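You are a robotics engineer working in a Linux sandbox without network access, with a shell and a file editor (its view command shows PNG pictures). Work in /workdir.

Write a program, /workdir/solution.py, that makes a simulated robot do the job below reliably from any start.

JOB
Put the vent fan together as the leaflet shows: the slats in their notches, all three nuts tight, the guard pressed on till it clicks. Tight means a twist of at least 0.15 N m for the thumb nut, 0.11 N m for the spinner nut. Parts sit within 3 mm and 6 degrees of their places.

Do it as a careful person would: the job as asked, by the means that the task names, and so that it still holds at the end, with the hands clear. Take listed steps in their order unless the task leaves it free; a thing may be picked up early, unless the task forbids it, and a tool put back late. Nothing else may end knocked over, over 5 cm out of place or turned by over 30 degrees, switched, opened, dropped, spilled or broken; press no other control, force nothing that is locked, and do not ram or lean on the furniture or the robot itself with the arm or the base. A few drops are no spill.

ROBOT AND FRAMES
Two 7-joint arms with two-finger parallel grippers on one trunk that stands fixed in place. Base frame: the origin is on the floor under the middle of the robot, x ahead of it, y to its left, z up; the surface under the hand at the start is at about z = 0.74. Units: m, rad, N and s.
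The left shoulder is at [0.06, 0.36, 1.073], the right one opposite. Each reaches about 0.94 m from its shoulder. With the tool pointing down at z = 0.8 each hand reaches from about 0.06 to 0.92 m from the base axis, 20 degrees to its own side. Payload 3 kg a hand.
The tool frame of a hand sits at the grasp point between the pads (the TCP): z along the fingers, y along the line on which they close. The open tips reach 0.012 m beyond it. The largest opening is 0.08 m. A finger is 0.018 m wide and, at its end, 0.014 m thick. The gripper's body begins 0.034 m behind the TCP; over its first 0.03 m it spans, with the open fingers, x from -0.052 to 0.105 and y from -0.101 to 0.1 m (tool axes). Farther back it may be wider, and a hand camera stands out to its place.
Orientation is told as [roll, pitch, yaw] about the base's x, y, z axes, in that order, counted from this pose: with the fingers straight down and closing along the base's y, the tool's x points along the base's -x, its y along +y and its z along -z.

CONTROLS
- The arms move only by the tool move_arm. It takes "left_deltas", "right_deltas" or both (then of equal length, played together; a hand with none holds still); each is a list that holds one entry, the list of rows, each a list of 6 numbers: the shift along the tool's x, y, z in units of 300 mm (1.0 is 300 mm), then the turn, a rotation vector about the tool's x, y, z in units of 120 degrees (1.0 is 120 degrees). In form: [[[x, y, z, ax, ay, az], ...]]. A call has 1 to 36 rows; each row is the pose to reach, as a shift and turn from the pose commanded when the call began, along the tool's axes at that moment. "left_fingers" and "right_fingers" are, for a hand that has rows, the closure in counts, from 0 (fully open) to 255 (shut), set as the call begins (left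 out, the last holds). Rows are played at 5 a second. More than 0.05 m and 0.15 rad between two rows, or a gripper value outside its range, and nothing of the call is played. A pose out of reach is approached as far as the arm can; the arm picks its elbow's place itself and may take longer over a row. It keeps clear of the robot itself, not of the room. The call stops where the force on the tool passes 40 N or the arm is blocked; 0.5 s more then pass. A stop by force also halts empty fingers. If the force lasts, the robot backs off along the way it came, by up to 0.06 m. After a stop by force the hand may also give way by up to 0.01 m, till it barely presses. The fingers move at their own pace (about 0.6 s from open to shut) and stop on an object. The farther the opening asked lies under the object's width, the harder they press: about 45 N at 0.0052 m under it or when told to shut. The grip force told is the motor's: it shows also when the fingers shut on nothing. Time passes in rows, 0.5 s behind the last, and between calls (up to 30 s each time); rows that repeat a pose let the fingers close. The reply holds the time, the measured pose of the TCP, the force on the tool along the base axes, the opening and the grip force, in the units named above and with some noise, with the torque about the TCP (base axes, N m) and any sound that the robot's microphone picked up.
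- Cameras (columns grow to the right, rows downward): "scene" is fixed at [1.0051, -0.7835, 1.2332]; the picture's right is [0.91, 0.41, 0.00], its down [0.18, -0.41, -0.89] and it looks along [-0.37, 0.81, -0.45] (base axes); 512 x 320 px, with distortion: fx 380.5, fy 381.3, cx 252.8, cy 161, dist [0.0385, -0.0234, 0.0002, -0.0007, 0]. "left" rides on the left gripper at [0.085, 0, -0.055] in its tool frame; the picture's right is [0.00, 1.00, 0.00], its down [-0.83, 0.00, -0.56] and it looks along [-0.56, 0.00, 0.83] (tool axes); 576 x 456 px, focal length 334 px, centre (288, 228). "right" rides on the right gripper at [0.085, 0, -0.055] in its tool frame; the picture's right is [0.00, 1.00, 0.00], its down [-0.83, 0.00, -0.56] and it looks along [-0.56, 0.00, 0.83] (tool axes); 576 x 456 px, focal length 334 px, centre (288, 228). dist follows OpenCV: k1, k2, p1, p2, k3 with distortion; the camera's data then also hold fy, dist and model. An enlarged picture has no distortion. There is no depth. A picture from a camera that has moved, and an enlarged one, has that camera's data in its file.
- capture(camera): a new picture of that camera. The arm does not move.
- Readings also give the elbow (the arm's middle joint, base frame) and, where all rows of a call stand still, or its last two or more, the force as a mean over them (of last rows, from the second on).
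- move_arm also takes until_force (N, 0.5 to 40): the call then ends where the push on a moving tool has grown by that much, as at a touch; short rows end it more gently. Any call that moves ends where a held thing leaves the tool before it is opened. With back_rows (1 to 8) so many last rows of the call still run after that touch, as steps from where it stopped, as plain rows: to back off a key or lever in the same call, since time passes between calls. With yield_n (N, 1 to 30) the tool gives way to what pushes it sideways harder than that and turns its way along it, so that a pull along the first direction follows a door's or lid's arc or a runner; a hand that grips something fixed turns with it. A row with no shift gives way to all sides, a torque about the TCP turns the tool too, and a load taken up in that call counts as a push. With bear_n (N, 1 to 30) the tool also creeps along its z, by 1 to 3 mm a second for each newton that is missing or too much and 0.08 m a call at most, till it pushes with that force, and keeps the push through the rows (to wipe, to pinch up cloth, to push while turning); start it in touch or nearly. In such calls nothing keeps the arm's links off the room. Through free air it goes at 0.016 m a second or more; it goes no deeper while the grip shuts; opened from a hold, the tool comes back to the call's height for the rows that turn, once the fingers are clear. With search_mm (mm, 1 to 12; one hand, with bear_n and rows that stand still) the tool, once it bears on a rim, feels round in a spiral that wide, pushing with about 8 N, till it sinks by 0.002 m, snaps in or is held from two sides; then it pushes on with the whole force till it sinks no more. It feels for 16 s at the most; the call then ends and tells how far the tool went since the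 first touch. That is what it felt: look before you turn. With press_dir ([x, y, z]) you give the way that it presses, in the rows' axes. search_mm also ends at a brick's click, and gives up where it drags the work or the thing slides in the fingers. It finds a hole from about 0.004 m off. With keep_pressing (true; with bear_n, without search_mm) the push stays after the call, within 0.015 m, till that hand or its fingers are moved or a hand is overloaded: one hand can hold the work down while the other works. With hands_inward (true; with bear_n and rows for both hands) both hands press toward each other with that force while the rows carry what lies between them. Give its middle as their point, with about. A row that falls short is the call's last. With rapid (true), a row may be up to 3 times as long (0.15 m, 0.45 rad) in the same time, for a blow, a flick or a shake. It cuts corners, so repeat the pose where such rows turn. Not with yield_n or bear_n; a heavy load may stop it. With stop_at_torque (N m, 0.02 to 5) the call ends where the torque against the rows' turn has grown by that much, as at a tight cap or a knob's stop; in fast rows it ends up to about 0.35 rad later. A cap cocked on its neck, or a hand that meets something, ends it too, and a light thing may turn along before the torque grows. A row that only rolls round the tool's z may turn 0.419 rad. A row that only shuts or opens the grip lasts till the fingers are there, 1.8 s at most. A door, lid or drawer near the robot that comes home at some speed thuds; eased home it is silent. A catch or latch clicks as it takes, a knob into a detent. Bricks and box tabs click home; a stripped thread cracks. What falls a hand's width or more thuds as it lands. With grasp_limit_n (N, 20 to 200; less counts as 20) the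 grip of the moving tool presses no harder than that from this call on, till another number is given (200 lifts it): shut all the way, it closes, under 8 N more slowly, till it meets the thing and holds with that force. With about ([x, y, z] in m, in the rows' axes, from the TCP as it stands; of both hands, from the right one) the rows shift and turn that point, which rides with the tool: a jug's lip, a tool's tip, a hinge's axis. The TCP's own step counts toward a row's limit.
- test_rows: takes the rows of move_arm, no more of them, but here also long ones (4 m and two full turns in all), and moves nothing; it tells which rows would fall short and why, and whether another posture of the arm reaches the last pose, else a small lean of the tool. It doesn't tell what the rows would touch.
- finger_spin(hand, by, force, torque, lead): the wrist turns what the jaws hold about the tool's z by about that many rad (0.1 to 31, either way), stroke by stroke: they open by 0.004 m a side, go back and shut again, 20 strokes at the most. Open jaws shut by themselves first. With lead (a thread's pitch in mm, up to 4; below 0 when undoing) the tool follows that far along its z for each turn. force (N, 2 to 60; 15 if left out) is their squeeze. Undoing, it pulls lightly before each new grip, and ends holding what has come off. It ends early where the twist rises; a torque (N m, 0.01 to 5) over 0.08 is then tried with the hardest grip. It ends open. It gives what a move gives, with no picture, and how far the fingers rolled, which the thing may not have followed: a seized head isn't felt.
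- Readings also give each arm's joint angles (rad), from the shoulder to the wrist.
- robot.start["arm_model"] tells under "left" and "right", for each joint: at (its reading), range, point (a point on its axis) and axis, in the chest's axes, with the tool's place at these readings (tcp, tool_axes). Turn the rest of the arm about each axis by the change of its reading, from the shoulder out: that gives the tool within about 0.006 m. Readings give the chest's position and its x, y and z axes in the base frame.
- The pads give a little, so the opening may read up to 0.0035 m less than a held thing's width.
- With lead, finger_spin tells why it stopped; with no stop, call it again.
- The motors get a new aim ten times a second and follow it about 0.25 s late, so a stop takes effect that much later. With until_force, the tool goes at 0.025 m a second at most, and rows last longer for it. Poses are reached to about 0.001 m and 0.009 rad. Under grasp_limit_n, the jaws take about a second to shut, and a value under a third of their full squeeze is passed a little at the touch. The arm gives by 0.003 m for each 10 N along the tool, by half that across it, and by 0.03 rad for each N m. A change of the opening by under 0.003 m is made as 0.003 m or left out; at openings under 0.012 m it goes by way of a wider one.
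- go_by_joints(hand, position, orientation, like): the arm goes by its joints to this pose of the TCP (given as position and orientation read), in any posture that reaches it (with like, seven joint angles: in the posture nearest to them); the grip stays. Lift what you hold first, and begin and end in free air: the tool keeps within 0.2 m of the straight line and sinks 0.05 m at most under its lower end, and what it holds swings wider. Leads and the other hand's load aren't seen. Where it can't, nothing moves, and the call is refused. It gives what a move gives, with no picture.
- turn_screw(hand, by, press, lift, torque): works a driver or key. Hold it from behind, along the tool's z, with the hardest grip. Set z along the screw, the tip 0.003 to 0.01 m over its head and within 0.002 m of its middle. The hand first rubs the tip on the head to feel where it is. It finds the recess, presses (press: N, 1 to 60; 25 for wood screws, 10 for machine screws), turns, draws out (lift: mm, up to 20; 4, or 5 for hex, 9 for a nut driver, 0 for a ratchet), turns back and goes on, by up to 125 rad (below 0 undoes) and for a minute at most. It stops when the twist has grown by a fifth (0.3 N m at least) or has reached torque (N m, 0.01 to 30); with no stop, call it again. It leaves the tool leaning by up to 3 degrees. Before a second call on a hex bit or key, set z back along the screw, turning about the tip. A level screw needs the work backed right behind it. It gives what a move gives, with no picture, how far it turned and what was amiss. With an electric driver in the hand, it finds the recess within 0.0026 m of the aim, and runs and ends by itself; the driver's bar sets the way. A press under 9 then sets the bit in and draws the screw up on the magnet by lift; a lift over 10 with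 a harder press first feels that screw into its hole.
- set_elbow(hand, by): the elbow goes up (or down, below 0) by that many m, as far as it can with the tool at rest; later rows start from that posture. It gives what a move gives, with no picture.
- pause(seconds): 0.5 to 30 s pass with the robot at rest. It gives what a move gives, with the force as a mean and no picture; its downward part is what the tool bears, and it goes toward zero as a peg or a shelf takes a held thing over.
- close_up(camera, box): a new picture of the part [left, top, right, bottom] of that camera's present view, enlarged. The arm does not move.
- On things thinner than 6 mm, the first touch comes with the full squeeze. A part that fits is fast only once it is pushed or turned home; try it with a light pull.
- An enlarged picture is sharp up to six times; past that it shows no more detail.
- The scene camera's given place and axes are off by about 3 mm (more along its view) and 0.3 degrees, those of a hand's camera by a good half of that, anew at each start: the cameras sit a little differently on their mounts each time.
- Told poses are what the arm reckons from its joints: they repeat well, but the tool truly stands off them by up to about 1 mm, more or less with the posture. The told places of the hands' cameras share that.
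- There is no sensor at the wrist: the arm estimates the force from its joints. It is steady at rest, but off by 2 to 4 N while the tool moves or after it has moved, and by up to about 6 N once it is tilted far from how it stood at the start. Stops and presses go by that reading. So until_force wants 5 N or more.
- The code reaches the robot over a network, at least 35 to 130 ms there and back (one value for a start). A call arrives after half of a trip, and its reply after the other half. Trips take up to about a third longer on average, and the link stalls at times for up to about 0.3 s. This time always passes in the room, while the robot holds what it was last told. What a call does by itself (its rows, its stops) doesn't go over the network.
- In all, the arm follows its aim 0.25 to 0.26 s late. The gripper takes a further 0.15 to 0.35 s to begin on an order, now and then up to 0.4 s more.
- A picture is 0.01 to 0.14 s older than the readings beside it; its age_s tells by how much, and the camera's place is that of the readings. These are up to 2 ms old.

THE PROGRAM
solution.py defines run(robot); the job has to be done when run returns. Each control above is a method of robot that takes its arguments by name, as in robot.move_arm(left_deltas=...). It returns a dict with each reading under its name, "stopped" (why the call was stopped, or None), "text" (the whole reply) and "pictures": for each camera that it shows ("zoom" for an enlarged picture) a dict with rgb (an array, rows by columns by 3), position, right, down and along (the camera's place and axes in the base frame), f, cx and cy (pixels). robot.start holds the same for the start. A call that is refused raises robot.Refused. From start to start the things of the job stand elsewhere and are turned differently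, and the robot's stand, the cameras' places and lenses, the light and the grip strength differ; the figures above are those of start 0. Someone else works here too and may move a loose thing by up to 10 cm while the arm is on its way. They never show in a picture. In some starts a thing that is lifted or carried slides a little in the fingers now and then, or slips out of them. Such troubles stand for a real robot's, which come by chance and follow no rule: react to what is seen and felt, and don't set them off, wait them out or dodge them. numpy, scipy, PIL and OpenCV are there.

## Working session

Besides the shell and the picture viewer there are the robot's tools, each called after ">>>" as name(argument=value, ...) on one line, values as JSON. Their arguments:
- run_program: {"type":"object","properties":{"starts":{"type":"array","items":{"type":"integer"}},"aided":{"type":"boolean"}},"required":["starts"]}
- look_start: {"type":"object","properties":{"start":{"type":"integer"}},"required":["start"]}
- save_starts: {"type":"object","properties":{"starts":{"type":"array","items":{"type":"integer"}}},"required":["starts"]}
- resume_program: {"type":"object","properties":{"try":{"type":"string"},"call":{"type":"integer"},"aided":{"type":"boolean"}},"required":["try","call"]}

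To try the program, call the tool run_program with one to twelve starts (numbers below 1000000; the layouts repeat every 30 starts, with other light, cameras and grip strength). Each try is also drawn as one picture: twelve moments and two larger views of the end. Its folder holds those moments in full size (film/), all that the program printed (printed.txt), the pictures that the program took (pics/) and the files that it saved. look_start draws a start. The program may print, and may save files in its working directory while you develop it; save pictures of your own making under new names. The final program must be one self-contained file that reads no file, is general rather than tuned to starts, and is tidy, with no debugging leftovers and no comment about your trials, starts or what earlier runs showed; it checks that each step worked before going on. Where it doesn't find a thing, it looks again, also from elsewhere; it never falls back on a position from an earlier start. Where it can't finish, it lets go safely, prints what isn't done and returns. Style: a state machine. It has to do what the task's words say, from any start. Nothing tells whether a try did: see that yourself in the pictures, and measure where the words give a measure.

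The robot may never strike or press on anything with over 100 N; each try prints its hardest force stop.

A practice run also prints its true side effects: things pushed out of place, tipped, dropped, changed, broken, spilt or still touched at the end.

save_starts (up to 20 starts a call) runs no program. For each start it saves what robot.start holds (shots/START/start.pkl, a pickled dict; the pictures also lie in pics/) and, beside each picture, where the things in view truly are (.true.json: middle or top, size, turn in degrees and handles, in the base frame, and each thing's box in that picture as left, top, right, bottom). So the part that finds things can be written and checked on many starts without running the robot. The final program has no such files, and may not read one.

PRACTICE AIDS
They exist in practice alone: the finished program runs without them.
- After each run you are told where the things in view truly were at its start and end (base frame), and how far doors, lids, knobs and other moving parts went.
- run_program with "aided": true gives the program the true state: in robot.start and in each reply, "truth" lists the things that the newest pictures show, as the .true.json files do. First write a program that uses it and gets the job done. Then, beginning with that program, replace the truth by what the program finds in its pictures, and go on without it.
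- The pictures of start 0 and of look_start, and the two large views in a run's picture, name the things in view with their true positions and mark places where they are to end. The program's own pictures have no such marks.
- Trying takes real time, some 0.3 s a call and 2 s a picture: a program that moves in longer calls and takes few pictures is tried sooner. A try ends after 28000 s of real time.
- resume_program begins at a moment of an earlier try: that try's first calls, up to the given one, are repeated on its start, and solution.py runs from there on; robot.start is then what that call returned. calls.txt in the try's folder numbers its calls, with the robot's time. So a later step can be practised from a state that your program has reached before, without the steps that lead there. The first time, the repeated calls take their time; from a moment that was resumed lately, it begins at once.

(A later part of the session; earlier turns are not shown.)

```bash
cd /workdir && cat src/p3_vision.py src/p4_arm.py
```

```text
# ---------------------------------------------------------------- seeing

ALONG = unit(np.array([85.0, 0.0, -125.0]))
MOUNT = pose_of((-0.085, 0.0, 0.055), np.c_[(0, 1, 0), np.cross(ALONG, (0, 1, 0)), ALONG])
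TRAY_GREEN = np.array([68.7, 85.0, 71.3])
CHROMA_GAIN = 2.0
FAINTEST_EDGE, FAINTEST_PAINT = 0.012, 0.2
CELL = 2 * MM
DIRECTIONS = 12
ASKEW = (0.01, 0.01, 0.01, 0.3, 0.3, 0.1)


def ramp(value, none, full):
    return np.clip((value - none) / (full - none), 0, 1)


class View:
    """A hand camera's picture with the poses of hand and camera; balance holds the gains that undo its colour cast."""

    def __init__(self, picture, place, opening, mount, balance):
        told = np.c_[picture["right"], picture["down"], picture["along"]]
        self.hand = pose_of(place, Rotation.from_matrix(told @ MOUNT[:3, :3].T).as_matrix())
        self.camera = self.hand @ mount
        self.focal, self.centre = picture["f"], np.array([picture["cx"], picture["cy"]]) - 0.5
        self.rgb = np.asarray(picture["rgb"])[..., :3]
        self.fingers = finger_shape(opening)
        self.colours = self.colour_maps(np.float32(np.minimum(self.rgb * balance, 255)))
        light = self.rgb.astype(np.float32)
        grey = light.mean(2, keepdims=True)
        self.tones = cv2.GaussianBlur(grey + CHROMA_GAIN * cv2.GaussianBlur(light - grey, (0, 0), 0.7), (0, 0), 0.7)

    def project(self, points):
        local = carry(inverse(self.camera), points)
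        depth = np.maximum(local[..., 2:], 1e-3)
        return self.focal * local[..., :2] / depth + self.centre, depth[..., 0]

    def contains(self, pixels, border=3):
        return ((pixels > border) & (pixels < np.array(self.rgb.shape[1::-1]) - 1 - border)).all(-1)

    def sees(self, points, others=()):
        """Which points lie in the picture, clear of the fingers and of other (shape, pose) pairs."""
        seen = self.contains(self.project(points)[0])
        for shape, pose in [(self.fingers, self.hand), *others]:
            back = inverse(pose)
            seen &= ~shape.hides(carry(back, self.camera[:3, 3]), carry(back, points), 0.7 * MM)
        return seen

    @staticmethod
    def sample(image, pixels):
        pixels = pixels.astype(np.float32)
        return cv2.remap(image, pixels[..., 0], pixels[..., 1], cv2.INTER_LINEAR, borderMode=cv2.BORDER_REPLICATE)

    @staticmethod
    def colour_maps(rgb):
        """How well each pixel has each colour, from 0 to 1."""
        red, green, blue = np.moveaxis(cv2.GaussianBlur(rgb, (0, 0), 0.7), 2, 0)
        light = (red + green + blue) / 3 + 10
        warmth, tint = (red - blue) / light / 0.03, (green - (red + blue) / 2) / light / 0.03
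        neutral = ramp(np.abs(tint), 3.5, 2)
        return {"green": ramp(tint, 2.5, 4.5) * ramp(warmth, -11, -7),
                "teal": ramp(tint, 1.5, 3) * ramp(warmth, -4, -7),
                "orange": ramp(tint, -5, -3) * ramp(warmth, 12, 16),
                "red": ramp(tint, -1.5, -4),
                "grey": neutral * ramp(warmth, 1.2, -0.6) * ramp(light, 60, 90) * ramp(light, 258, 240),
                "slate": neutral * ramp(warmth + light / 40, 7, 5.2),
                "white": neutral * ramp(warmth, 10, 6) * ramp(light, 100, 150),
                "black": neutral * ramp(light, 160, 120)}

    def painted(self, shape, pose, others=()):
        """How well the thing's coloured spots are borne out; those out of sight don't count."""
        match = 1.0
        for colour, spots in shape.spots:
            points = carry(pose, spots)
            seen = self.sees(points, others) & ~shape.hides(carry(inverse(pose), self.camera[:3, 3]), spots, -1 * MM)
            if seen.any():
                match = min(match, self.sample(self.colours[colour], self.project(points[seen])[0][None]).mean())
        return match

    def flatten(self, image, xs, ys, z):
        """The image as a map of the level plane at height z, and where it covers that plane."""
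        pixels = self.project(np.stack(np.broadcast_arrays(xs[:, None], ys[None], z), -1))[0]
        return self.sample(image, pixels), self.contains(pixels)

    def edge_maps(self, xs, ys, z):
        """For each direction, how clearly an edge runs across it on the level plane at height z."""
        tones, covered = self.flatten(self.tones, xs, ys, z)
        along_x, along_y = np.gradient(cv2.GaussianBlur(tones, (0, 0), 0.6), axis=(0, 1))
        doubled = ((along_x + 1j * along_y) ** 2).mean(2)
        strength = covered * ramp(np.sqrt(np.abs(doubled)) / (tones.mean(2) + 25), 0.008, 0.04)
        doubled /= np.abs(doubled) + 1e-6
        turns = np.exp(-2j * np.pi * np.arange(DIRECTIONS) / DIRECTIONS)
        return [cv2.dilate(np.float32(strength * ramp((doubled * turn).real, 0.4, 0.9)), None) for turn in turns]

    def edges(self, shape, pose, reach, others=()):
        """Looks across each visible model edge, up to reach (m) either way, for the picture's edge."""
        eye = carry(inverse(pose), self.camera[:3, 3])
        outline, tangents = shape.outline(eye)
        points = carry(pose, outline)
        keep = self.sees(points, others) & ~shape.hides(eye, outline, -0.15 * MM)
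        if not keep.any():
            return None
        points = points[keep]
        pixels, depth = self.project(points)
        along = self.project(points + 1e-4 * tangents[keep] @ pose[:3, :3].T)[0] - pixels
        along /= np.linalg.norm(along, axis=1, keepdims=True) + 1e-12
        across = along[:, ::-1] * (-1, 1)
        scale = self.focal / depth
        span = np.maximum(reach * scale, 2.0)
        steps = np.arange(-np.ceil(span.max()) - 1.5, np.ceil(span.max()) + 1.6, 0.5)
        lines = pixels[:, None] + steps[None, :, None] * across[:, None]
        width = np.clip(0.3 * shape.spacing * MM * scale, 0.7, 3.0)[:, None, None] * along[:, None]
        profile = sum(self.sample(self.tones, lines + side * width) for side in (-1, 0, 1)) / 3
        slope = np.linalg.norm(profile[:, 2:] - profile[:, :-2], axis=2) / np.sqrt(3)
        before, here, after, steps = slope[:, :-2], slope[:, 1:-1], slope[:, 2:], steps[2:-2]
        contrast = here / (profile[:, 2:-2].mean(2) + 25)
        peaks = (here >= before) & (here > after) & (contrast > FAINTEST_EDGE) & (np.abs(steps) <= span[:, None])
        merit = peaks * np.sqrt(np.minimum(contrast, 0.25)) * np.exp(-(steps / span[:, None]) ** 2)
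        rows, best = np.arange(len(points)), merit.argmax(1)
        before, here, after = before[rows, best], here[rows, best], after[rows, best]
        offset = steps[best] + 0.25 * (after - before) / np.maximum(2 * here - before - after, 1e-6)
        weight = peaks[rows, best] * np.minimum(contrast[rows, best] / 0.06, 1.0)
        weight = weight / (1 + (offset / np.maximum(0.35 * span, 0.8)) ** 2)
        # How the offset, in pixels, changes as the point moves.
        local = np.c_[across, -(across * (pixels - self.centre)).sum(1) / self.focal] * scale[:, None]
        return {"points": points, "tangents": tangents[keep], "offset": offset, "weight": weight, "scale": scale,
                "found": peaks[rows, best], "gain": local @ self.camera[:3, :3].T}


def fit(shape, guess, views, spread, reach=3 * MM, others=(), prior=None):
    """Moves a pose till the model's edges lie on the pictures' edges.

    spread gives how far the pose may lie off the prior: shifts along and turns about the base's axes.
    Returns the pose and its support: the share of the model's visible edges that the pictures bear out,
    as the geometric mean over those along its x and those along its y.
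    """
    pose, prior = guess.copy(), guess if prior is None else prior
    stiffness = 1 / np.square(spread)
    for span in np.r_[np.geomspace(reach, 0.4 * MM, 7), [0.4 * MM] * 2]:
        error = np.r_[prior[:3, 3] - pose[:3, 3], Rotation.from_matrix(prior[:3, :3] @ pose[:3, :3].T).as_rotvec()]
        normal, pull, hits, ways = np.diag(stiffness), stiffness * error, [], []
        for view in views:
            edges = view.edges(shape, pose, span, others)
            if edges is None:
                continue
            rows = np.c_[edges["gain"], np.cross(edges["points"] - pose[:3, 3], edges["gain"])]
            weight = edges["weight"] / (1 + (0.25 * MM * edges["scale"]) ** 2)
            normal = normal + rows.T @ (rows * weight[:, None])
            pull = pull + rows.T @ (weight * edges["offset"])
            hits.extend(edges["found"] & (np.abs(edges["offset"]) < np.maximum(0.35 * MM * edges["scale"], 0.8)))
            ways.extend(edges["tangents"][:, :2] ** 2 + 0.02)
        if len(hits) < 12:
            return guess, 0.0
        step = np.linalg.solve(normal, pull)
        pose = pose_of(pose[:3, 3] + step[:3], spin(step[3:]) @ pose[:3, :3])
    return pose, np.sqrt(np.prod(np.dot(hits, ways) / np.sum(ways, axis=0)))


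def best_fit(shape, guesses, views, spread, **options):
    """The best of the fits from several guesses; a very good one ends the search."""
    best = guesses[0], 0.0
    for guess in guesses:
        if best[1] < 0.85:
            best = max(best, fit(shape, guess, views, spread, **options), key=lambda pair: pair[1])
    return best


def candidates(shape, view, centre, radius, floor, count, attitude=np.eye(4)):
    """Rough poses of a thing that lies in this attitude about a place, the likeliest first."""
    chosen = np.linspace(0, len(shape.points) - 1, 70).astype(int)
    points, tangents = carry(attitude, shape.points[chosen]), shape.tangents[chosen] @ attitude[:3, :3].T
    patches = [(colour, carry(attitude, spots)) for colour, spots in shape.spots]
    extent = np.linalg.norm(np.vstack([points, *(spots for _, spots in patches)])[:, :2], axis=1).max()
    margin, size = int(extent / CELL) + 2, 2 * int(radius / CELL) + 1
    axis = (np.arange(2 * (size + 2 * margin)) / 2 - size // 2 - margin) * CELL
    xs, ys = centre[0] + axis, centre[1] + axis
    heights = np.round(points[:, 2] / MM)
    edges = {z: [m[::2, ::2].copy() for m in view.edge_maps(xs, ys, floor + z * MM)] for z in set(heights)}
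    paints = [np.multiply(*view.flatten(view.colours[colour], xs[::2], ys[::2], floor + spots[:, 2].mean()))
              for colour, spots in patches]

    def mean_at(maps, places):
        cells = np.round(places[:, :2] / CELL).astype(int) + margin
        return sum(m[i:i + size, j:j + size] for m, (i, j) in zip(maps, cells)) / len(cells)

    best, best_yaw = np.zeros((size, size), np.float32), np.zeros((size, size))
    for yaw in np.arange(0, max(shape.period, 1e-6), 1.5 * CELL / extent):
        turn = upright(0, 0, 0, yaw)
        across = np.arctan2(tangents[:, 1], tangents[:, 0]) + yaw + np.pi / 2
        bins = np.round(across / np.pi * DIRECTIONS).astype(int) % DIRECTIONS
        score = mean_at([edges[z][b] for z, b in zip(heights, bins)], carry(turn, points))
        for paint, (_, spots) in zip(paints, patches):
            score *= 0.2 + 0.8 * np.minimum(mean_at([paint] * len(spots), carry(turn, spots)) / 0.7, 1)
        best_yaw[score > best] = yaw
        best = np.maximum(best, score)
    poses = []
    while len(poses) < count and best.max() > 0.25:
        i, j = np.unravel_index(best.argmax(), best.shape)
        poses.append(upright(xs[2 * (i + margin)], ys[2 * (j + margin)], floor, best_yaw[i, j]) @ attitude)
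        best[max(i - 3, 0):i + 4, max(j - 3, 0):j + 4] = 0
    return poses


def lying(shape, rise=0.1 * MM):
    """The spread for fit of a thing that lies level."""
    return 0.01, 0.01, rise, 1e-6, 1e-6, 0.1 if shape.period else 1e-6


def best_of(shape, views, fits, least, spacing):
    """Those (pose, support) pairs that have the thing's colours and no better one beside them, the best first."""
    found = []
    for pose, support in sorted(fits, key=lambda pair: -pair[1]):
        distances = [np.linalg.norm(shape.middle(pose) - shape.middle(other)) for other, _ in found]
        if support > least and min(distances, default=1) > spacing:
            if max(view.painted(shape, pose) for view in views) > FAINTEST_PAINT:
                found.append((pose, support))
    return found


def find(shape, view, centre, radius, floor, count=4):
    """The upright things of this shape about a place, as (pose, support), the best borne out first."""
    fits = [fit(shape, guess, [view], lying(shape)) for guess in candidates(shape, view, centre, radius, floor, count)]
    return best_of(shape, [view], fits, 0.5, 20 * MM)


def find_askew(shape, views, centre, radius, floors):
    """Like find, for things that may lie anyhow at any of these heights; it takes views from two places.

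    Few edges show of a thing that lies overturned, so its support counts a little less.
    """
    middle, fits = pose_of(shape.middle(np.eye(4))), []
    for attitude in shape.attitudes:
        tried = [fit(shape, guess, views, ASKEW, 5 * MM) for floor in floors for view in views
                 for guess in candidates(shape, view, centre, radius, floor, 6, attitude)]
        for lean, count in ((14 * DEG, 10), (6 * DEG, 5)):
            turns = np.r_[ring(lean, 0, 4), np.outer((-8, 0, 8), (0, 0, DEG))]
            tried += [fit(shape, pose @ middle @ pose_of(axes=spin(turn)) @ inverse(middle), views, ASKEW, 5 * MM)
                      for pose, _ in best_of(shape, views, tried, 0.2, 5 * MM)[:count] for turn in turns]
        fits += [(pose, support - 0.06 * overturned(pose)) for pose, support in tried]
    return best_of(shape, views, fits, 0.7, 12 * MM)


def find_tray(view):
    """The corners of the green tray nearest the middle of the view, or None."""
    xs, ys = np.arange(0.3, 1.0, CELL), view.hand[1, 3] + np.arange(-0.4, 0.4, CELL)
    green = np.multiply(*view.flatten(view.colours["green"], xs, ys, TRAY_RIM)) > 0.5
    patches = cv2.morphologyEx(np.uint8(green), cv2.MORPH_OPEN, np.ones((2, 2)))
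    outlines = [cv2.convexHull(c) for c in cv2.findContours(patches, cv2.RETR_EXTERNAL, cv2.CHAIN_APPROX_SIMPLE)[0]]
    largest = max(outlines, key=cv2.contourArea, default=None)
    if largest is None or not 0.055 < cv2.contourArea(largest) * CELL ** 2 < 0.095:
        return None
    return cv2.boxPoints(cv2.minAreaRect(largest))[:, ::-1] * CELL + (xs[0], ys[0])


def find_balance(view, corners):
    """The gains for red, green and blue that give the tray its own colour."""
    xs, ys = np.linspace(corners.min(0), corners.max(0), 60).T
    green = np.multiply(*view.flatten(view.colours["green"], xs, ys, TRAY_FLOOR)) > 0.5
    gains = TRAY_GREEN / view.flatten(view.rgb, xs, ys, TRAY_FLOOR)[0][green].mean(0)
    return gains / gains.min()


def find_leaflet(views, limit):
    """A pose on the leaflet's foot, facing forward, or None.

    The foot is the foremost long white edge behind a limit that has bare table before it.
    """
    xs, ys = np.arange(0.25, limit + 0.05, MM), np.arange(-0.45, 0.45, MM)
    edges = np.max([view.edge_maps(xs, ys, TABLE)[0] * view.flatten(view.colours["white"], xs - 3 * MM, ys, TABLE)[0]
                    for view in views], axis=0)
    edges[xs > limit] = 0
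    edges *= 1 - np.max([np.roll(edges, -ahead, axis=0) for ahead in range(6, 16)], axis=0)
    slants = np.arange(-0.15, 0.15, 0.005)
    lengths = np.array([View.sample(edges, np.stack(np.broadcast_arrays(
        np.arange(len(ys)), np.arange(len(xs))[:, None] - slant * ys / MM), -1)).sum(1) * MM for slant in slants])
    long = np.flatnonzero(lengths.max(0) > 0.27)
    if not len(long):
        return None
    lengths[:, :max(long[-1] - 8, 0)] = 0
    slant, row = np.unravel_index(lengths.argmax(), lengths.shape)
    return upright(xs[row], 0, TABLE, slants[slant])


def find_mount(view):
    """How the camera sits on the hand, from where it sees the fully open fingers; and the support."""
    view.fingers = Shape(1)
    shifts = [MOUNT[:3, :3] @ (0, down, along) for down in (-2, 0, 2) for along in (-7, -3.5, 0, 3.5, 7)]
    fits = [fit(PADS, view.hand @ pose_of(shift * MM), [view], [3 * MM] * 3 + [0.0025] * 3, prior=view.hand)
            for shift in shifts]
    hand, support = max(fits, key=lambda pair: pair[1])
    return inverse(hand) @ view.camera, support


# ---------------------------------------------------------------- the arms

FLIP = np.array([-1.0, 1.0, -1.0])
WIDEST = 0.08
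TRAVEL = 0.89
UPPER_ARM, FOREARM, JOINT_RADIUS = 0.327, 0.393, 0.09


class Setback(Exception):
    """A step didn't work out."""


class Link:
    """The robot, its latest readings and what it has heard."""

    def __init__(self, robot):
        self.robot, self.reply, self.sounds = robot, robot.start, []

    def call(self, control, **arguments):
        try:
            self.reply = getattr(self.robot, control)(**arguments)
        except self.robot.Refused as refusal:
            raise Setback(f"{control} was refused: {refusal}") from refusal
        self.sounds += [line for line in self.reply["text"].splitlines() if line.startswith("heard")]
        return self.reply

    def heard(self, *words):
        return any(word in sound for sound in self.sounds for word in words)


class Arm:
    """One arm with its gripper and camera.

    Rows count from the commanded pose, which the arm misses by a little each time. So that pose is kept
    as the aim, and is drawn toward the readings only slowly.
    """

    def __init__(self, link, side):
        self.link, self.side = link, side
        self.sign = 1 if side == "left" else -1
        self.shoulder = np.array([0.06, self.sign * 0.36, 1.073])
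        self.mount, self.balance = MOUNT, np.ones(3)
        self.aim, self.trust = self.pose, 1

    def reading(self, name):
        return self.link.reply[f"{self.side}_{name}"]

    @property
    def pose(self):
        return posed(self.reading("position"), self.reading("orientation"))

    @property
    def opening(self):
        return self.reading("opening")

    def wrist(self, pose):
        """How far the wrist is turned from the middle of its range at this pose."""
        x, y, _ = pose[:3, 3] - self.shoulder
        return wrap(yaw_of(pose) - np.arctan2(y, x) + self.sign * 45 * DEG)

    def slack(self, pose):
        """How far inside the arm's reach a pose lies; the wrist's range counts 0.1 m a radian."""
        reach = 0.8 - np.linalg.norm(pose[:2, 3] - self.shoulder[:2])
        return min(reach, 0.1 * (155 * DEG - abs(self.wrist(pose))))

    def joints_for(self, pose):
        """Where the raised elbow and the wrist's bend stand when the hand has this pose."""
        bend = carry(pose, (0, 0, 0.207)) - self.shoulder
        bend -= 0.088 * unit(bend - (bend @ pose[:3, 2]) * pose[:3, 2])
        along = (bend @ bend + UPPER_ARM ** 2 - FOREARM ** 2) / (2 * np.linalg.norm(bend))
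        up = unit(np.cross(bend, np.cross((0, 0, 1), bend)))
        elbow = along * unit(bend) + np.sqrt(max(UPPER_ARM ** 2 - along ** 2, 0)) * up
        return self.shoulder + (elbow, bend)

    def line(self, start, end, stride):
        """Poses along the straight way, turning the way that the wrist can."""
        first, last = (np.r_[pose[:3, 3], angles_of(pose)] for pose in (start, end))
        change = last - first
        change[5] = self.wrist(end) - self.wrist(start) + wrap(change[5] - self.wrist(end) + self.wrist(start))
        count = int(max(np.linalg.norm(change[:3]) / stride, np.linalg.norm(change[3:]) / 0.13)) + 1
        steps = first + np.outer(np.arange(1, count + 1) / count, change)
        return [posed(step[:3], step[3:]) for step in steps]

    def send(self, rows, opening=None, **options):
        """Plays rows of shift (m) and turn (rad) in the hand's axes; tells why the call was stopped, if it was."""
        rows = np.array(rows, float)
        options[f"{self.side}_deltas"] = [(rows * np.r_[FLIP / 0.3, FLIP / (120 * DEG)]).tolist()]
        if opening is not None:
            options[f"{self.side}_fingers"] = round(255 * (1 - opening / WIDEST))
        stopped = self.link.call("move_arm", **options)["stopped"]
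        self.aim = self.aim @ pose_of(rows[-1, :3], spin(rows[-1, 3:]))
        if stopped and ("until_force" not in options or "held thing" in stopped):
            self.aim, self.trust = self.pose, 1
            raise Setback(f"the {self.side} arm was stopped: {stopped}")
        return stopped

    def play(self, poses, opening=None, **options):
        return self.send([step_between(self.aim, pose) for pose in poses], opening, **options)

    def follow(self, poses, opening=None):
        """Goes through the poses, where nothing should be in the way."""
        for i in range(0, len(poses), 20):
            part = poses[i:i + 20]
            self.play(part + part[-1:], opening)
            distance, turn = gap(self.pose, self.aim)
            self.trust = 1 if distance > 2.5 * MM or turn > 1.2 * DEG else min(self.trust + 1, 8)
            step = step_between(self.aim, self.pose) / self.trust
            self.aim = self.aim @ pose_of(step[:3], spin(step[3:]))
            if distance > 12 * MM or turn > 4 * DEG:
                raise Setback(f"the {self.side} arm fell short")

    def go(self, *targets, opening=None, stride=0.035):
        ends = [self.aim, *targets]
        self.follow([pose for start, end in zip(ends, targets) for pose in self.line(start, end, stride)], opening)

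    def travel(self, target, opening=None):
        """Goes up, across and down."""
        corners = [at_height(pose, TRAVEL) for pose in (self.aim, target) if pose[2, 3] < TRAVEL - 5 * MM]
        self.go(*corners, target, opening=opening)

    def lower(self, target):
        """Goes to a pose nearby, slowly at the end, and stops at a touch; gives the height by which it fell short."""
        start, near = self.aim, self.line(target, self.aim, 6 * MM)[0]
        way = self.line(start, near, max(4 * MM, gap(start, near)[0] / 30)) + self.line(near, target, 1.5 * MM)
        if self.play(way, until_force=7):
            self.aim = min(self.line(start, target, 0.2 * MM), key=lambda pose: gap(pose, self.pose)[0])
        return self.pose[2, 3] - target[2, 3]

    def press(self, poses, force):
        """Goes through the poses while bearing down with a force; then eases off."""
        self.play(poses, bear_n=force)
        for _ in range(6):
            if self.reading("ft_force")[2] > 6:
                self.rise(0.3 * MM * self.reading("ft_force")[2])
        self.aim, self.trust = self.pose, 1

    def rise(self, height):
        self.play(self.line(self.aim, raised(self.aim, height), 0.015))

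    def advance(self, distance):
        """Goes the way that the fingers point."""
        self.send(np.outer((1, 2, 3), (0, 0, -distance / 3, 0, 0, 0)))

    def fingers(self, opening):
        self.send([np.zeros(6)], opening)

    def roll(self, angle, sink=0.0, press=0.0):
        """Turns the hand about its own axis, anticlockwise from above; it sinks on the way, and by press at once."""
        count = int(abs(angle) / 0.39) + 1
        shares = np.r_[np.zeros(2 * (press != 0)), np.arange(1, count + 1) / count]
        self.send(np.outer(shares, (0, 0, -sink, 0, 0, angle)) - (0, 0, press, 0, 0, 0))

    def within_wrist(self, angle):
        """The roll that comes nearest to this angle, give or take a full turn, within the wrist's range."""
        joint = self.reading("joint angles")[6] + 45 * DEG
        return joint - np.clip(wrap(joint - angle), -158 * DEG, 158 * DEG)

    def unwind(self):
        """Goes back to the plain posture, in free air, if the shoulder's joints have turned against each other."""
        joints = self.reading("joint angles")
        if abs(joints[2]) > 0.8:
            with suppress(Setback):
                self.link.call("go_by_joints", hand=self.side, like=[joints[0] + joints[2], 0, 0, *joints[3:]],
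                               position=self.reading("position"), orientation=self.reading("orientation"))
            self.aim, self.trust = self.pose, 1

    def look(self):
        picture = self.link.robot.capture(camera=self.side)["pictures"][self.side]
        return View(picture, self.reading("position"), self.opening, self.mount, self.balance)
```

```bash
cd /workdir && cat src/p5_bench.py
```

```text
# ---------------------------------------------------------------- handling the parts

@dataclass(frozen=True)
class Part:
    """A kind of part and how it is handled; lengths in mm."""
    name: str
    shape: Shape
    side: str       # the arm that handles it
    height: float
    hold: float     # the grasp point's height over its underside
    width: float    # the opening when it is held
    gape: float     # the opening with which the fingers come down
    lift: float     # its underside's height over the table when it is carried

    def fills(self, arm):
        return abs(arm.opening / MM - self.width) < 2


SLAT_PART = Part("slat", SLAT, "left", 9, 15.5, 6.7, 15, 52)
PIN_PART = Part("slat", STRAY_SLAT, "left", 22, 13, 4.6, 20, 52)
HOUSING_PART = Part("housing", HOUSING, "right", 72, 41, 41.6, 50, 43)
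NUT_PART = Part("thumb nut", NUT, "right", 17, 20, 21.6, 34, 40)
WHEEL_PART = Part("fan wheel", WHEEL, "left", 22, 27, 30.8, 42, 52)
SPINNER_PART = Part("spinner nut", SPINNER, "right", 18, 17.5, 21.9, 34, 43)
GUARD_PART = Part("guard", GUARD, "left", 42, 44, 30.5, 45, 43)

HAND_OUTLINE = MM * np.array([(x, y, 34) for x in (-26, 26) for y in range(-100, 101, 25)]
                             + [(x, y, 48) for x in (-105, -70, 50) for y in (-25, 25)]
                             + [(0, y, -12) for y in (-35, 35)])
FEELERS = MM * np.array([(0, 0), (1.2, 0), (-1.2, 0), (0, 1.2), (0, -1.2), (2.4, 0), (-2.4, 0)])
OVER_TUBE = TABLE + 98 * MM
BERTH = 0.135


@dataclass
class Load:
    """A part in a hand."""
    part: Part
    pose: np.ndarray    # in the hand's axes
    support: float = 0.0


class Bench:
    """What is known of the table, and the skills that the job's steps share."""

    def __init__(self, robot):
        self.link = Link(robot)
        self.arms = {side: Arm(self.link, side) for side in ("left", "right")}
        self.left, self.right = self.arms.values()
        self.trays, self.leaflet = {}, None
        self.work, self.shape = None, FRAME     # where the frame lies, and what is on top of the work
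        self.play = np.zeros(2)                 # how far the housing sits off the frame's middle
        self.spot = None                        # where it should lie
        self.load = None
        self.home = None                        # where the latest part was taken from
        self.fellows = []                       # where the others of its kind are
        self.stray = None                       # a part that may lie anyhow, and about where
        self.misses = Counter()

    def park(self, arm):
        rest = upright(self.leaflet[0, 3] + 0.03, arm.sign * 0.42, 1.03)
        if gap(arm.pose, rest)[0] > 20 * MM:
            arm.travel(rest)

    def use(self, side):
        """Gives an arm, with the other out of its way."""
        self.park(self.right if side == "left" else self.left)
        return self.arms[side]

    def room(self, arm, hand, beside_tube=False):
        """The least that hand and arm have to spare: to the leaflet, to the arm's limits and to the tube."""
        points = carry(hand, HAND_OUTLINE)
        ahead = carry(inverse(self.leaflet), points)
        top = shifted(self.leaflet, x=-LEAFLET_HEIGHT / LEAFLET_SLOPE, z=LEAFLET_HEIGHT)
        over = carry(inverse(top), arm.joints_for(hand))
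        spare = [arm.slack(hand), (ahead[:, 0] + ahead[:, 2] / LEAFLET_SLOPE).min(),
                 np.hypot(over[:, 0], over[:, 2]).min() - JOINT_RADIUS]
        if beside_tube:
            local = carry(inverse(self.work), points)
            spare.append(np.maximum(np.linalg.norm(local[:, :2], axis=1) - 56 * MM, local[:, 2] - 96 * MM).min())
        return min(*spare, 20 * MM)

    def overlook(self, arm, centre, height):
        """A picture of the table about a place."""
        arm.travel(upright(max(centre[0] - 0.05, self.leaflet[0, 3]), np.clip(centre[1], -0.42, 0.42), height))
        arm.unwind()
        return arm.look()

    def sight(self, view, guess):
        """Measures the work, if it lies near the guess: what is on top, and then the frame under that."""
        guesses = [pose_of(shift) @ guess for shift in np.r_[[(0, 0, 0)], ring(4 * MM, 0, 6)]]
        top, support = best_fit(self.shape, guesses, [view], lying(self.shape, 1 * MM))
        frame = top
        if self.shape is not FRAME and support > 0.6:
            turns = sorted(np.arange(-44, 46, 2) * DEG, key=abs)
            guesses = [upright(*top[:3, 3], yaw_of(self.work) + turn) for turn in turns]
            frame, support = best_fit(BASE, guesses, [view], (MM, MM, 0.2 * MM, 1e-6, 1e-6, 0.1), reach=2 * MM,
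                                      others=[(TUBE, top), (self.shape, top)])
        if support < 0.6 or apart(top, frame) > 3 * MM or view.painted(self.shape, top) < FAINTEST_PAINT:
            return False
        self.work, self.play = frame, carry(inverse(frame), top[:3, 3])[:2]
        return True

    def locate(self, arm):
        """Measures the work anew, looking farther round if it has moved; gives a picture of it."""
        for ahead, aside, height in ((0, 0, 0.98), (0, 0, 1.05), (0.06, 0.08 * arm.sign, 1.05), (0.06, 0, 1.05)):
            centre = self.work[:2, 3] + (ahead, aside)
            view = self.overlook(arm, centre, height)
            guesses = [self.work, *candidates(self.shape, view, centre, 0.16, TABLE, 4)]
            if any(self.sight(view, guess) for guess in guesses):
                if np.linalg.norm(centre - self.work[:2, 3]) < 0.04 and height < 1:
                    return view
                return self.overlook(arm, self.work[:2, 3], 0.98)
        raise Setback("the work is not in sight")

    def on_axis(self, height):
        """A pose on the housing's shaft, so many mm over the frame's underside."""
        return shifted(self.work, *self.play, height * MM)

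    def on_work(self, pose):
        return np.abs(carry(inverse(self.work), pose[:3, 3])[:2]).max() < 82 * MM

    def within_tray(self, point):
        """How far inside a tray's outline a point lies."""
        return max(cv2.pointPolygonTest(np.float32(corners), np.float32(point[:2]), True)
                   for corners in self.trays.values())

    def seek(self, arm, part):
        """The poses of the loose parts of a kind that lie level: on their tray, or else round about."""
        tray, work = self.trays[part.side].mean(0), self.work[:2, 3]
        for centre in (tray, (tray + work) / 2, tray + (0.1, 0), tray + (0, arm.sign * 0.1), work + (0.08, 0)):
            view = self.overlook(arm, centre, 1.03)
            found = [pose for floor in (TRAY_FLOOR, TABLE)
                     for pose, support in find(part.shape, view, centre, 0.24, floor, 12)
                     if support > 0.75 and (self.within_tray(pose[:, 3]) > 0) == (floor > TABLE)
                     and not self.on_work(pose) and carry(inverse(self.leaflet), pose[:3, 3])[0] > 0]
            if found and part is HOUSING_PART:
                turns = [found[0] @ upright(0, 0, 0, turn) for turn in (0, np.pi / 2)]
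                return [max(turns, key=lambda turn: fit(HOLES, turn, [view], [0.3 * MM] * 3 + [1e-6] * 3, 1 * MM)[1])]
            if found:
                return sorted(found, key=lambda pose: apart(pose, self.work))
        self.stray = part, self.work
        raise Setback(f"no {part.name} is in sight")

    def cramped(self, part, hand):
        """The share of the open fingertips that would come down on a tray's rim, the frame or a fellow part."""
        tips = carry(hand, MM * np.array([(x, side * (part.gape / 2 + y), -12)
                                          for x in (-9, 0, 9) for y in (0, 7, 14) for side in (-1, 1)]))
        met = np.array([tip[2] < TRAY_RIM and -2 * MM < self.within_tray(tip) < 9 * MM for tip in tips])
        for shape, pose in [(FRAME, self.work), *((part.shape, fellow) for fellow in self.fellows)]:
            met |= shape.hides(carry(inverse(pose) @ hand, (0, 0, 1)), carry(inverse(pose), tips), 1 * MM)
        return met.mean()

    def vacancy(self, arm):
        """The pose on the arm's tray that lies farthest from anything."""
        corners = self.trays[arm.side]
        view = self.overlook(arm, corners.mean(0), 1.03)
        xs, ys = (np.arange(axis.min() - 0.02, axis.max() + 0.02, CELL) for axis in corners.T)
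        green = np.multiply(*view.flatten(view.colours["green"], xs, ys, TRAY_FLOOR)) > 0.5
        i, j = np.unravel_index(cv2.distanceTransform(np.uint8(green), cv2.DIST_L2, 5).argmax(), green.shape)
        return upright(xs[i], ys[j], TRAY_FLOOR)

    def choose_grip(self, arm, part, pose, goals=()):
        """The hand's pose in the part's axes that leaves most room, where it is taken and at one of its goals."""
        misses = self.misses[part.name]
        liked_yaw = (0 if part.side == "left" else np.pi / 2) + 1.1 * misses
        liked_offset = (0, 0, 30, -30)[misses % 4] * MM
        step = np.pi if part is SLAT_PART else np.pi / 2 if part is HOUSING_PART else np.pi / 12
        offsets = range(-40, 41, 10) if part is SLAT_PART else [0]
        grips = [upright(x * MM, 0, part.hold * MM, yaw) for x in offsets for yaw in np.arange(0, 2 * np.pi, step)]

        def merit(grip):
            hand = unrolled(pose @ grip)
            there = max((self.room(arm, goal @ grip) for goal in goals), default=1)
            here = self.room(arm, hand, self.shape is not FRAME)
            roll, pitch, yaw = angles_of(pose @ grip)
            liking = np.cos(yaw - liked_yaw) - 20 * abs(roll) + 5 * pitch - 1.2 * abs(grip[0, 3] - liked_offset) / MM
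            return min(here, there) + MM * (liking - 150 * np.sqrt(self.cramped(part, hand)))

        return max(grips, key=merit)

    def approach(self, arm, part, pose, grip, spread, views=()):
        """Brings the hand over a part, and measures that twice on the way; gives its pose."""
        shape, hover = part.shape, (part.height - part.hold + 22) * MM
        arm.travel(shifted(unrolled(pose @ grip), z=hover + 0.1), part.gape * MM)
        far = arm.look()
        pose, support = fit(shape, pose, [far], lying(shape), 4 * MM)
        if support > 0.5:
            self.descend(arm, part, shifted(unrolled(pose @ grip), z=hover))
            near = arm.look()
            support = fit(shape, pose, [near], spread)[1]
        if support < 0.55:
            self.misses[part.name] += 1
            if self.misses[part.name] > 1 and not self.stray:
                self.stray, self.home = (part, pose), None
            raise Setback(f"the {part.name} has moved")
        pose, _ = fit(shape, pose, [*views, far, near], spread)
        arm.go(shifted(unrolled(pose @ grip), z=hover))
        return pose

    def drag(self, arm, pose):
        """Presses on a slat whose ridge lies too near something for the fingers, and draws it toward its flap."""
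        hands = [levelled(pose @ upright(0, 5 * MM, 21 * MM, yaw)) for yaw in (-np.pi / 2, np.pi / 2)]
        hand = max(hands, key=lambda hand: self.room(arm, hand))
        arm.travel(raised(hand, 15 * MM), 0)
        arm.lower(raised(hand, -4 * MM))
        arm.press(arm.line(arm.aim, pose_of(16 * MM * levelled(pose)[:3, 1]) @ arm.aim, 3 * MM), 8)
        arm.rise(15 * MM)

    def descend(self, arm, part, hand, deeper=0.0):
        """Lowers the open fingers to a pose at a part, and so much deeper if nothing is in the way."""
        if arm.lower(raised(hand, -deeper)) > 3 * MM + deeper:
            self.misses[part.name] += 1
            raise Setback(f"the fingers met something at the {part.name}")

    def seize(self, arm, part, pose, grip, deeper=0.0):
        try:
            self.descend(arm, part, unrolled(pose @ grip), deeper)
        except Setback:
            if part is SLAT_PART and tilt_of(pose) < 3 * DEG:
                self.drag(arm, pose)
            raise
        arm.fingers(0)
        if not part.fills(arm):
            self.misses[part.name] += 1
            self.stray = part, pose
            raise Setback(f"the fingers missed the {part.name}")
        self.misses[part.name] = 0
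        self.load = Load(part, pose_of((inverse(arm.pose) @ pose)[:3, 3] * (1, 0, 1), grip[:3, :3].T))

    def pick(self, arm, part, pose, views):
        """Grips a part that may lie askew."""
        grip = self.choose_grip(arm, part, pose)
        if tilt_of(unrolled(pose @ grip)) > 30 * DEG:
            raise Setback(f"the {part.name} lies too steeply to be gripped")
        self.seize(arm, part, self.approach(arm, part, pose, grip, ASKEW, views), grip, 3 * MM)

    def fetch(self, part, goals=(), built_in=()):
        """Finds a part, grips it, and notes how it sits in the fingers."""
        arm, self.fellows, self.home = self.use(part.side), list(built_in), None
        loose = self.seek(arm, part)
        self.home = loose.pop(self.misses[part.name] % len(loose))
        self.fellows += loose
        grip = self.choose_grip(arm, part, self.home, goals)
        self.seize(arm, part, self.approach(arm, part, self.home, grip, lying(part.shape, 0.7 * MM)), grip)
        pose, self.load.support = fit(part.shape, arm.pose @ self.load.pose, [arm.look()], lying(part.shape, 0.02 * MM))
        if self.load.support < 0.35:
            raise Setback(f"the {part.name} sits badly in the fingers")
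        self.load.pose = inverse(arm.pose) @ pose
        return arm

    def hand_for(self, pose):
        """The hand's pose that gives the held part this pose."""
        return pose @ inverse(self.load.pose)

    def turned_for(self, pose, yaw):
        """The pose of a round held part at this place when the hand has this yaw."""
        return upright(*pose[:3, 3], yaw + yaw_of(self.load.pose))

    def bring(self, arm, pose):
        """Carries the held part to a pose: low, but within a berth of the tube high enough to clear it."""
        goal, drop = self.hand_for(pose), self.load.pose[2, 3]
        low = TABLE + self.load.part.lift * MM - drop
        way = [arm.aim, *arm.line(arm.aim, goal, 5 * MM)]
        near = [hand for hand in way if apart(hand, self.work) < BERTH]
        if self.shape is FRAME or min(apart(hand, self.work) for hand in way) > 0.085:
            corners = [at_height(hand, max(low, arm.aim[2, 3])) for hand in (arm.aim, goal)]
        else:
            corners = [at_height(hand, low) for hand in (arm.aim, near[0]) if apart(arm.aim, self.work) > BERTH]
            corners += [at_height(hand, OVER_TUBE - drop) for hand in (near[0], near[-1])]
            if apart(goal, self.work) > BERTH:
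                corners.append(at_height(goal, OVER_TUBE - drop))
        arm.go(*corners, goal, stride=0.02)

    def inspect(self, arm):
        """Checks that the held part still sits in the fingers as it did; gives the picture."""
        load = self.load
        view, expected = arm.look(), arm.pose @ load.pose
        spread = (1 * MM, 1 * MM, 0.3 * MM, 0.02, 0.02, 0.02)
        fits = [fit(load.part.shape, raised(expected, -sag * MM), [view], spread, 2 * MM) for sag in (0, 3, 6, 9)]
        pose, support = max(fits, key=lambda pair: pair[1] + 0.12 * (pair is fits[0]))
        distance, turn = gap(pose, expected)
        if not load.part.fills(arm) or support < load.support - 0.35 or distance > 2 * MM or turn > 3 * DEG:
            raise Setback(f"the {load.part.name} has slid in the fingers")
        return view

    def measure(self, shape, guess, views, spread, others=()):
        """Fits a shape to pictures in which the held part hides some of it."""
        others = [*others, *((self.load.part.shape, view.hand @ self.load.pose) for view in views)]
        return fit(shape, guess, views, spread, others=others)

    def confirm(self, shape, guess, views, others=()):
        """The pose of the work, or of a part of it, as seen past the held part."""
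        pose, support = self.measure(shape, guess, views, lying(shape, 0.7 * MM), others)
        if support < 0.5 or apart(pose, guess) > 5 * MM:
            raise Setback("the work isn't where it was")
        return pose

    def set_down(self, arm, pose, hover, allowed):
        """Lowers the held part to a pose; where it lands more than allowed above it, feels round for the way in."""
        for x, y in FEELERS:
            hand = shifted(self.hand_for(pose), x, y)
            arm.go(at_height(arm.aim, hand[2, 3] + hover), raised(hand, hover), stride=0.02)
            if arm.lower(raised(hand, -2 * MM)) < allowed + 2 * MM:
                return
        raise Setback(f"the {self.load.part.name} doesn't go into its place")

    def release(self, arm, gape):
        arm.rise(0.5 * MM)
        arm.fingers(gape * MM)
        self.load = None

    def put_back(self, arm):
        """Lays the held part down where it was taken from."""
        part, home = self.load.part, self.home
        if not part.shape.period:
            home = self.turned_for(home, np.pi / 2 * (part.side == "right"))
        homes = [home @ upright(0, 0, 0, turn) for turn in (0, np.pi)]
        home = max(homes, key=lambda home: self.room(arm, self.hand_for(home)))
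        self.bring(arm, raised(home, 20 * MM))
        arm.lower(self.hand_for(raised(home, -4 * MM)))
        self.release(arm, part.gape)
        self.stray = None

    def clear_hands(self):
        """Lets go of whatever is gripped, and lifts the hands."""
        for arm in self.arms.values():
            if arm.reading("gripper_force") > 5:
                arm.fingers(arm.opening + 10 * MM)
            if arm.pose[2, 3] < TRAVEL - 5 * MM:
                arm.go(at_height(arm.aim, TRAVEL), stride=0.02)
```

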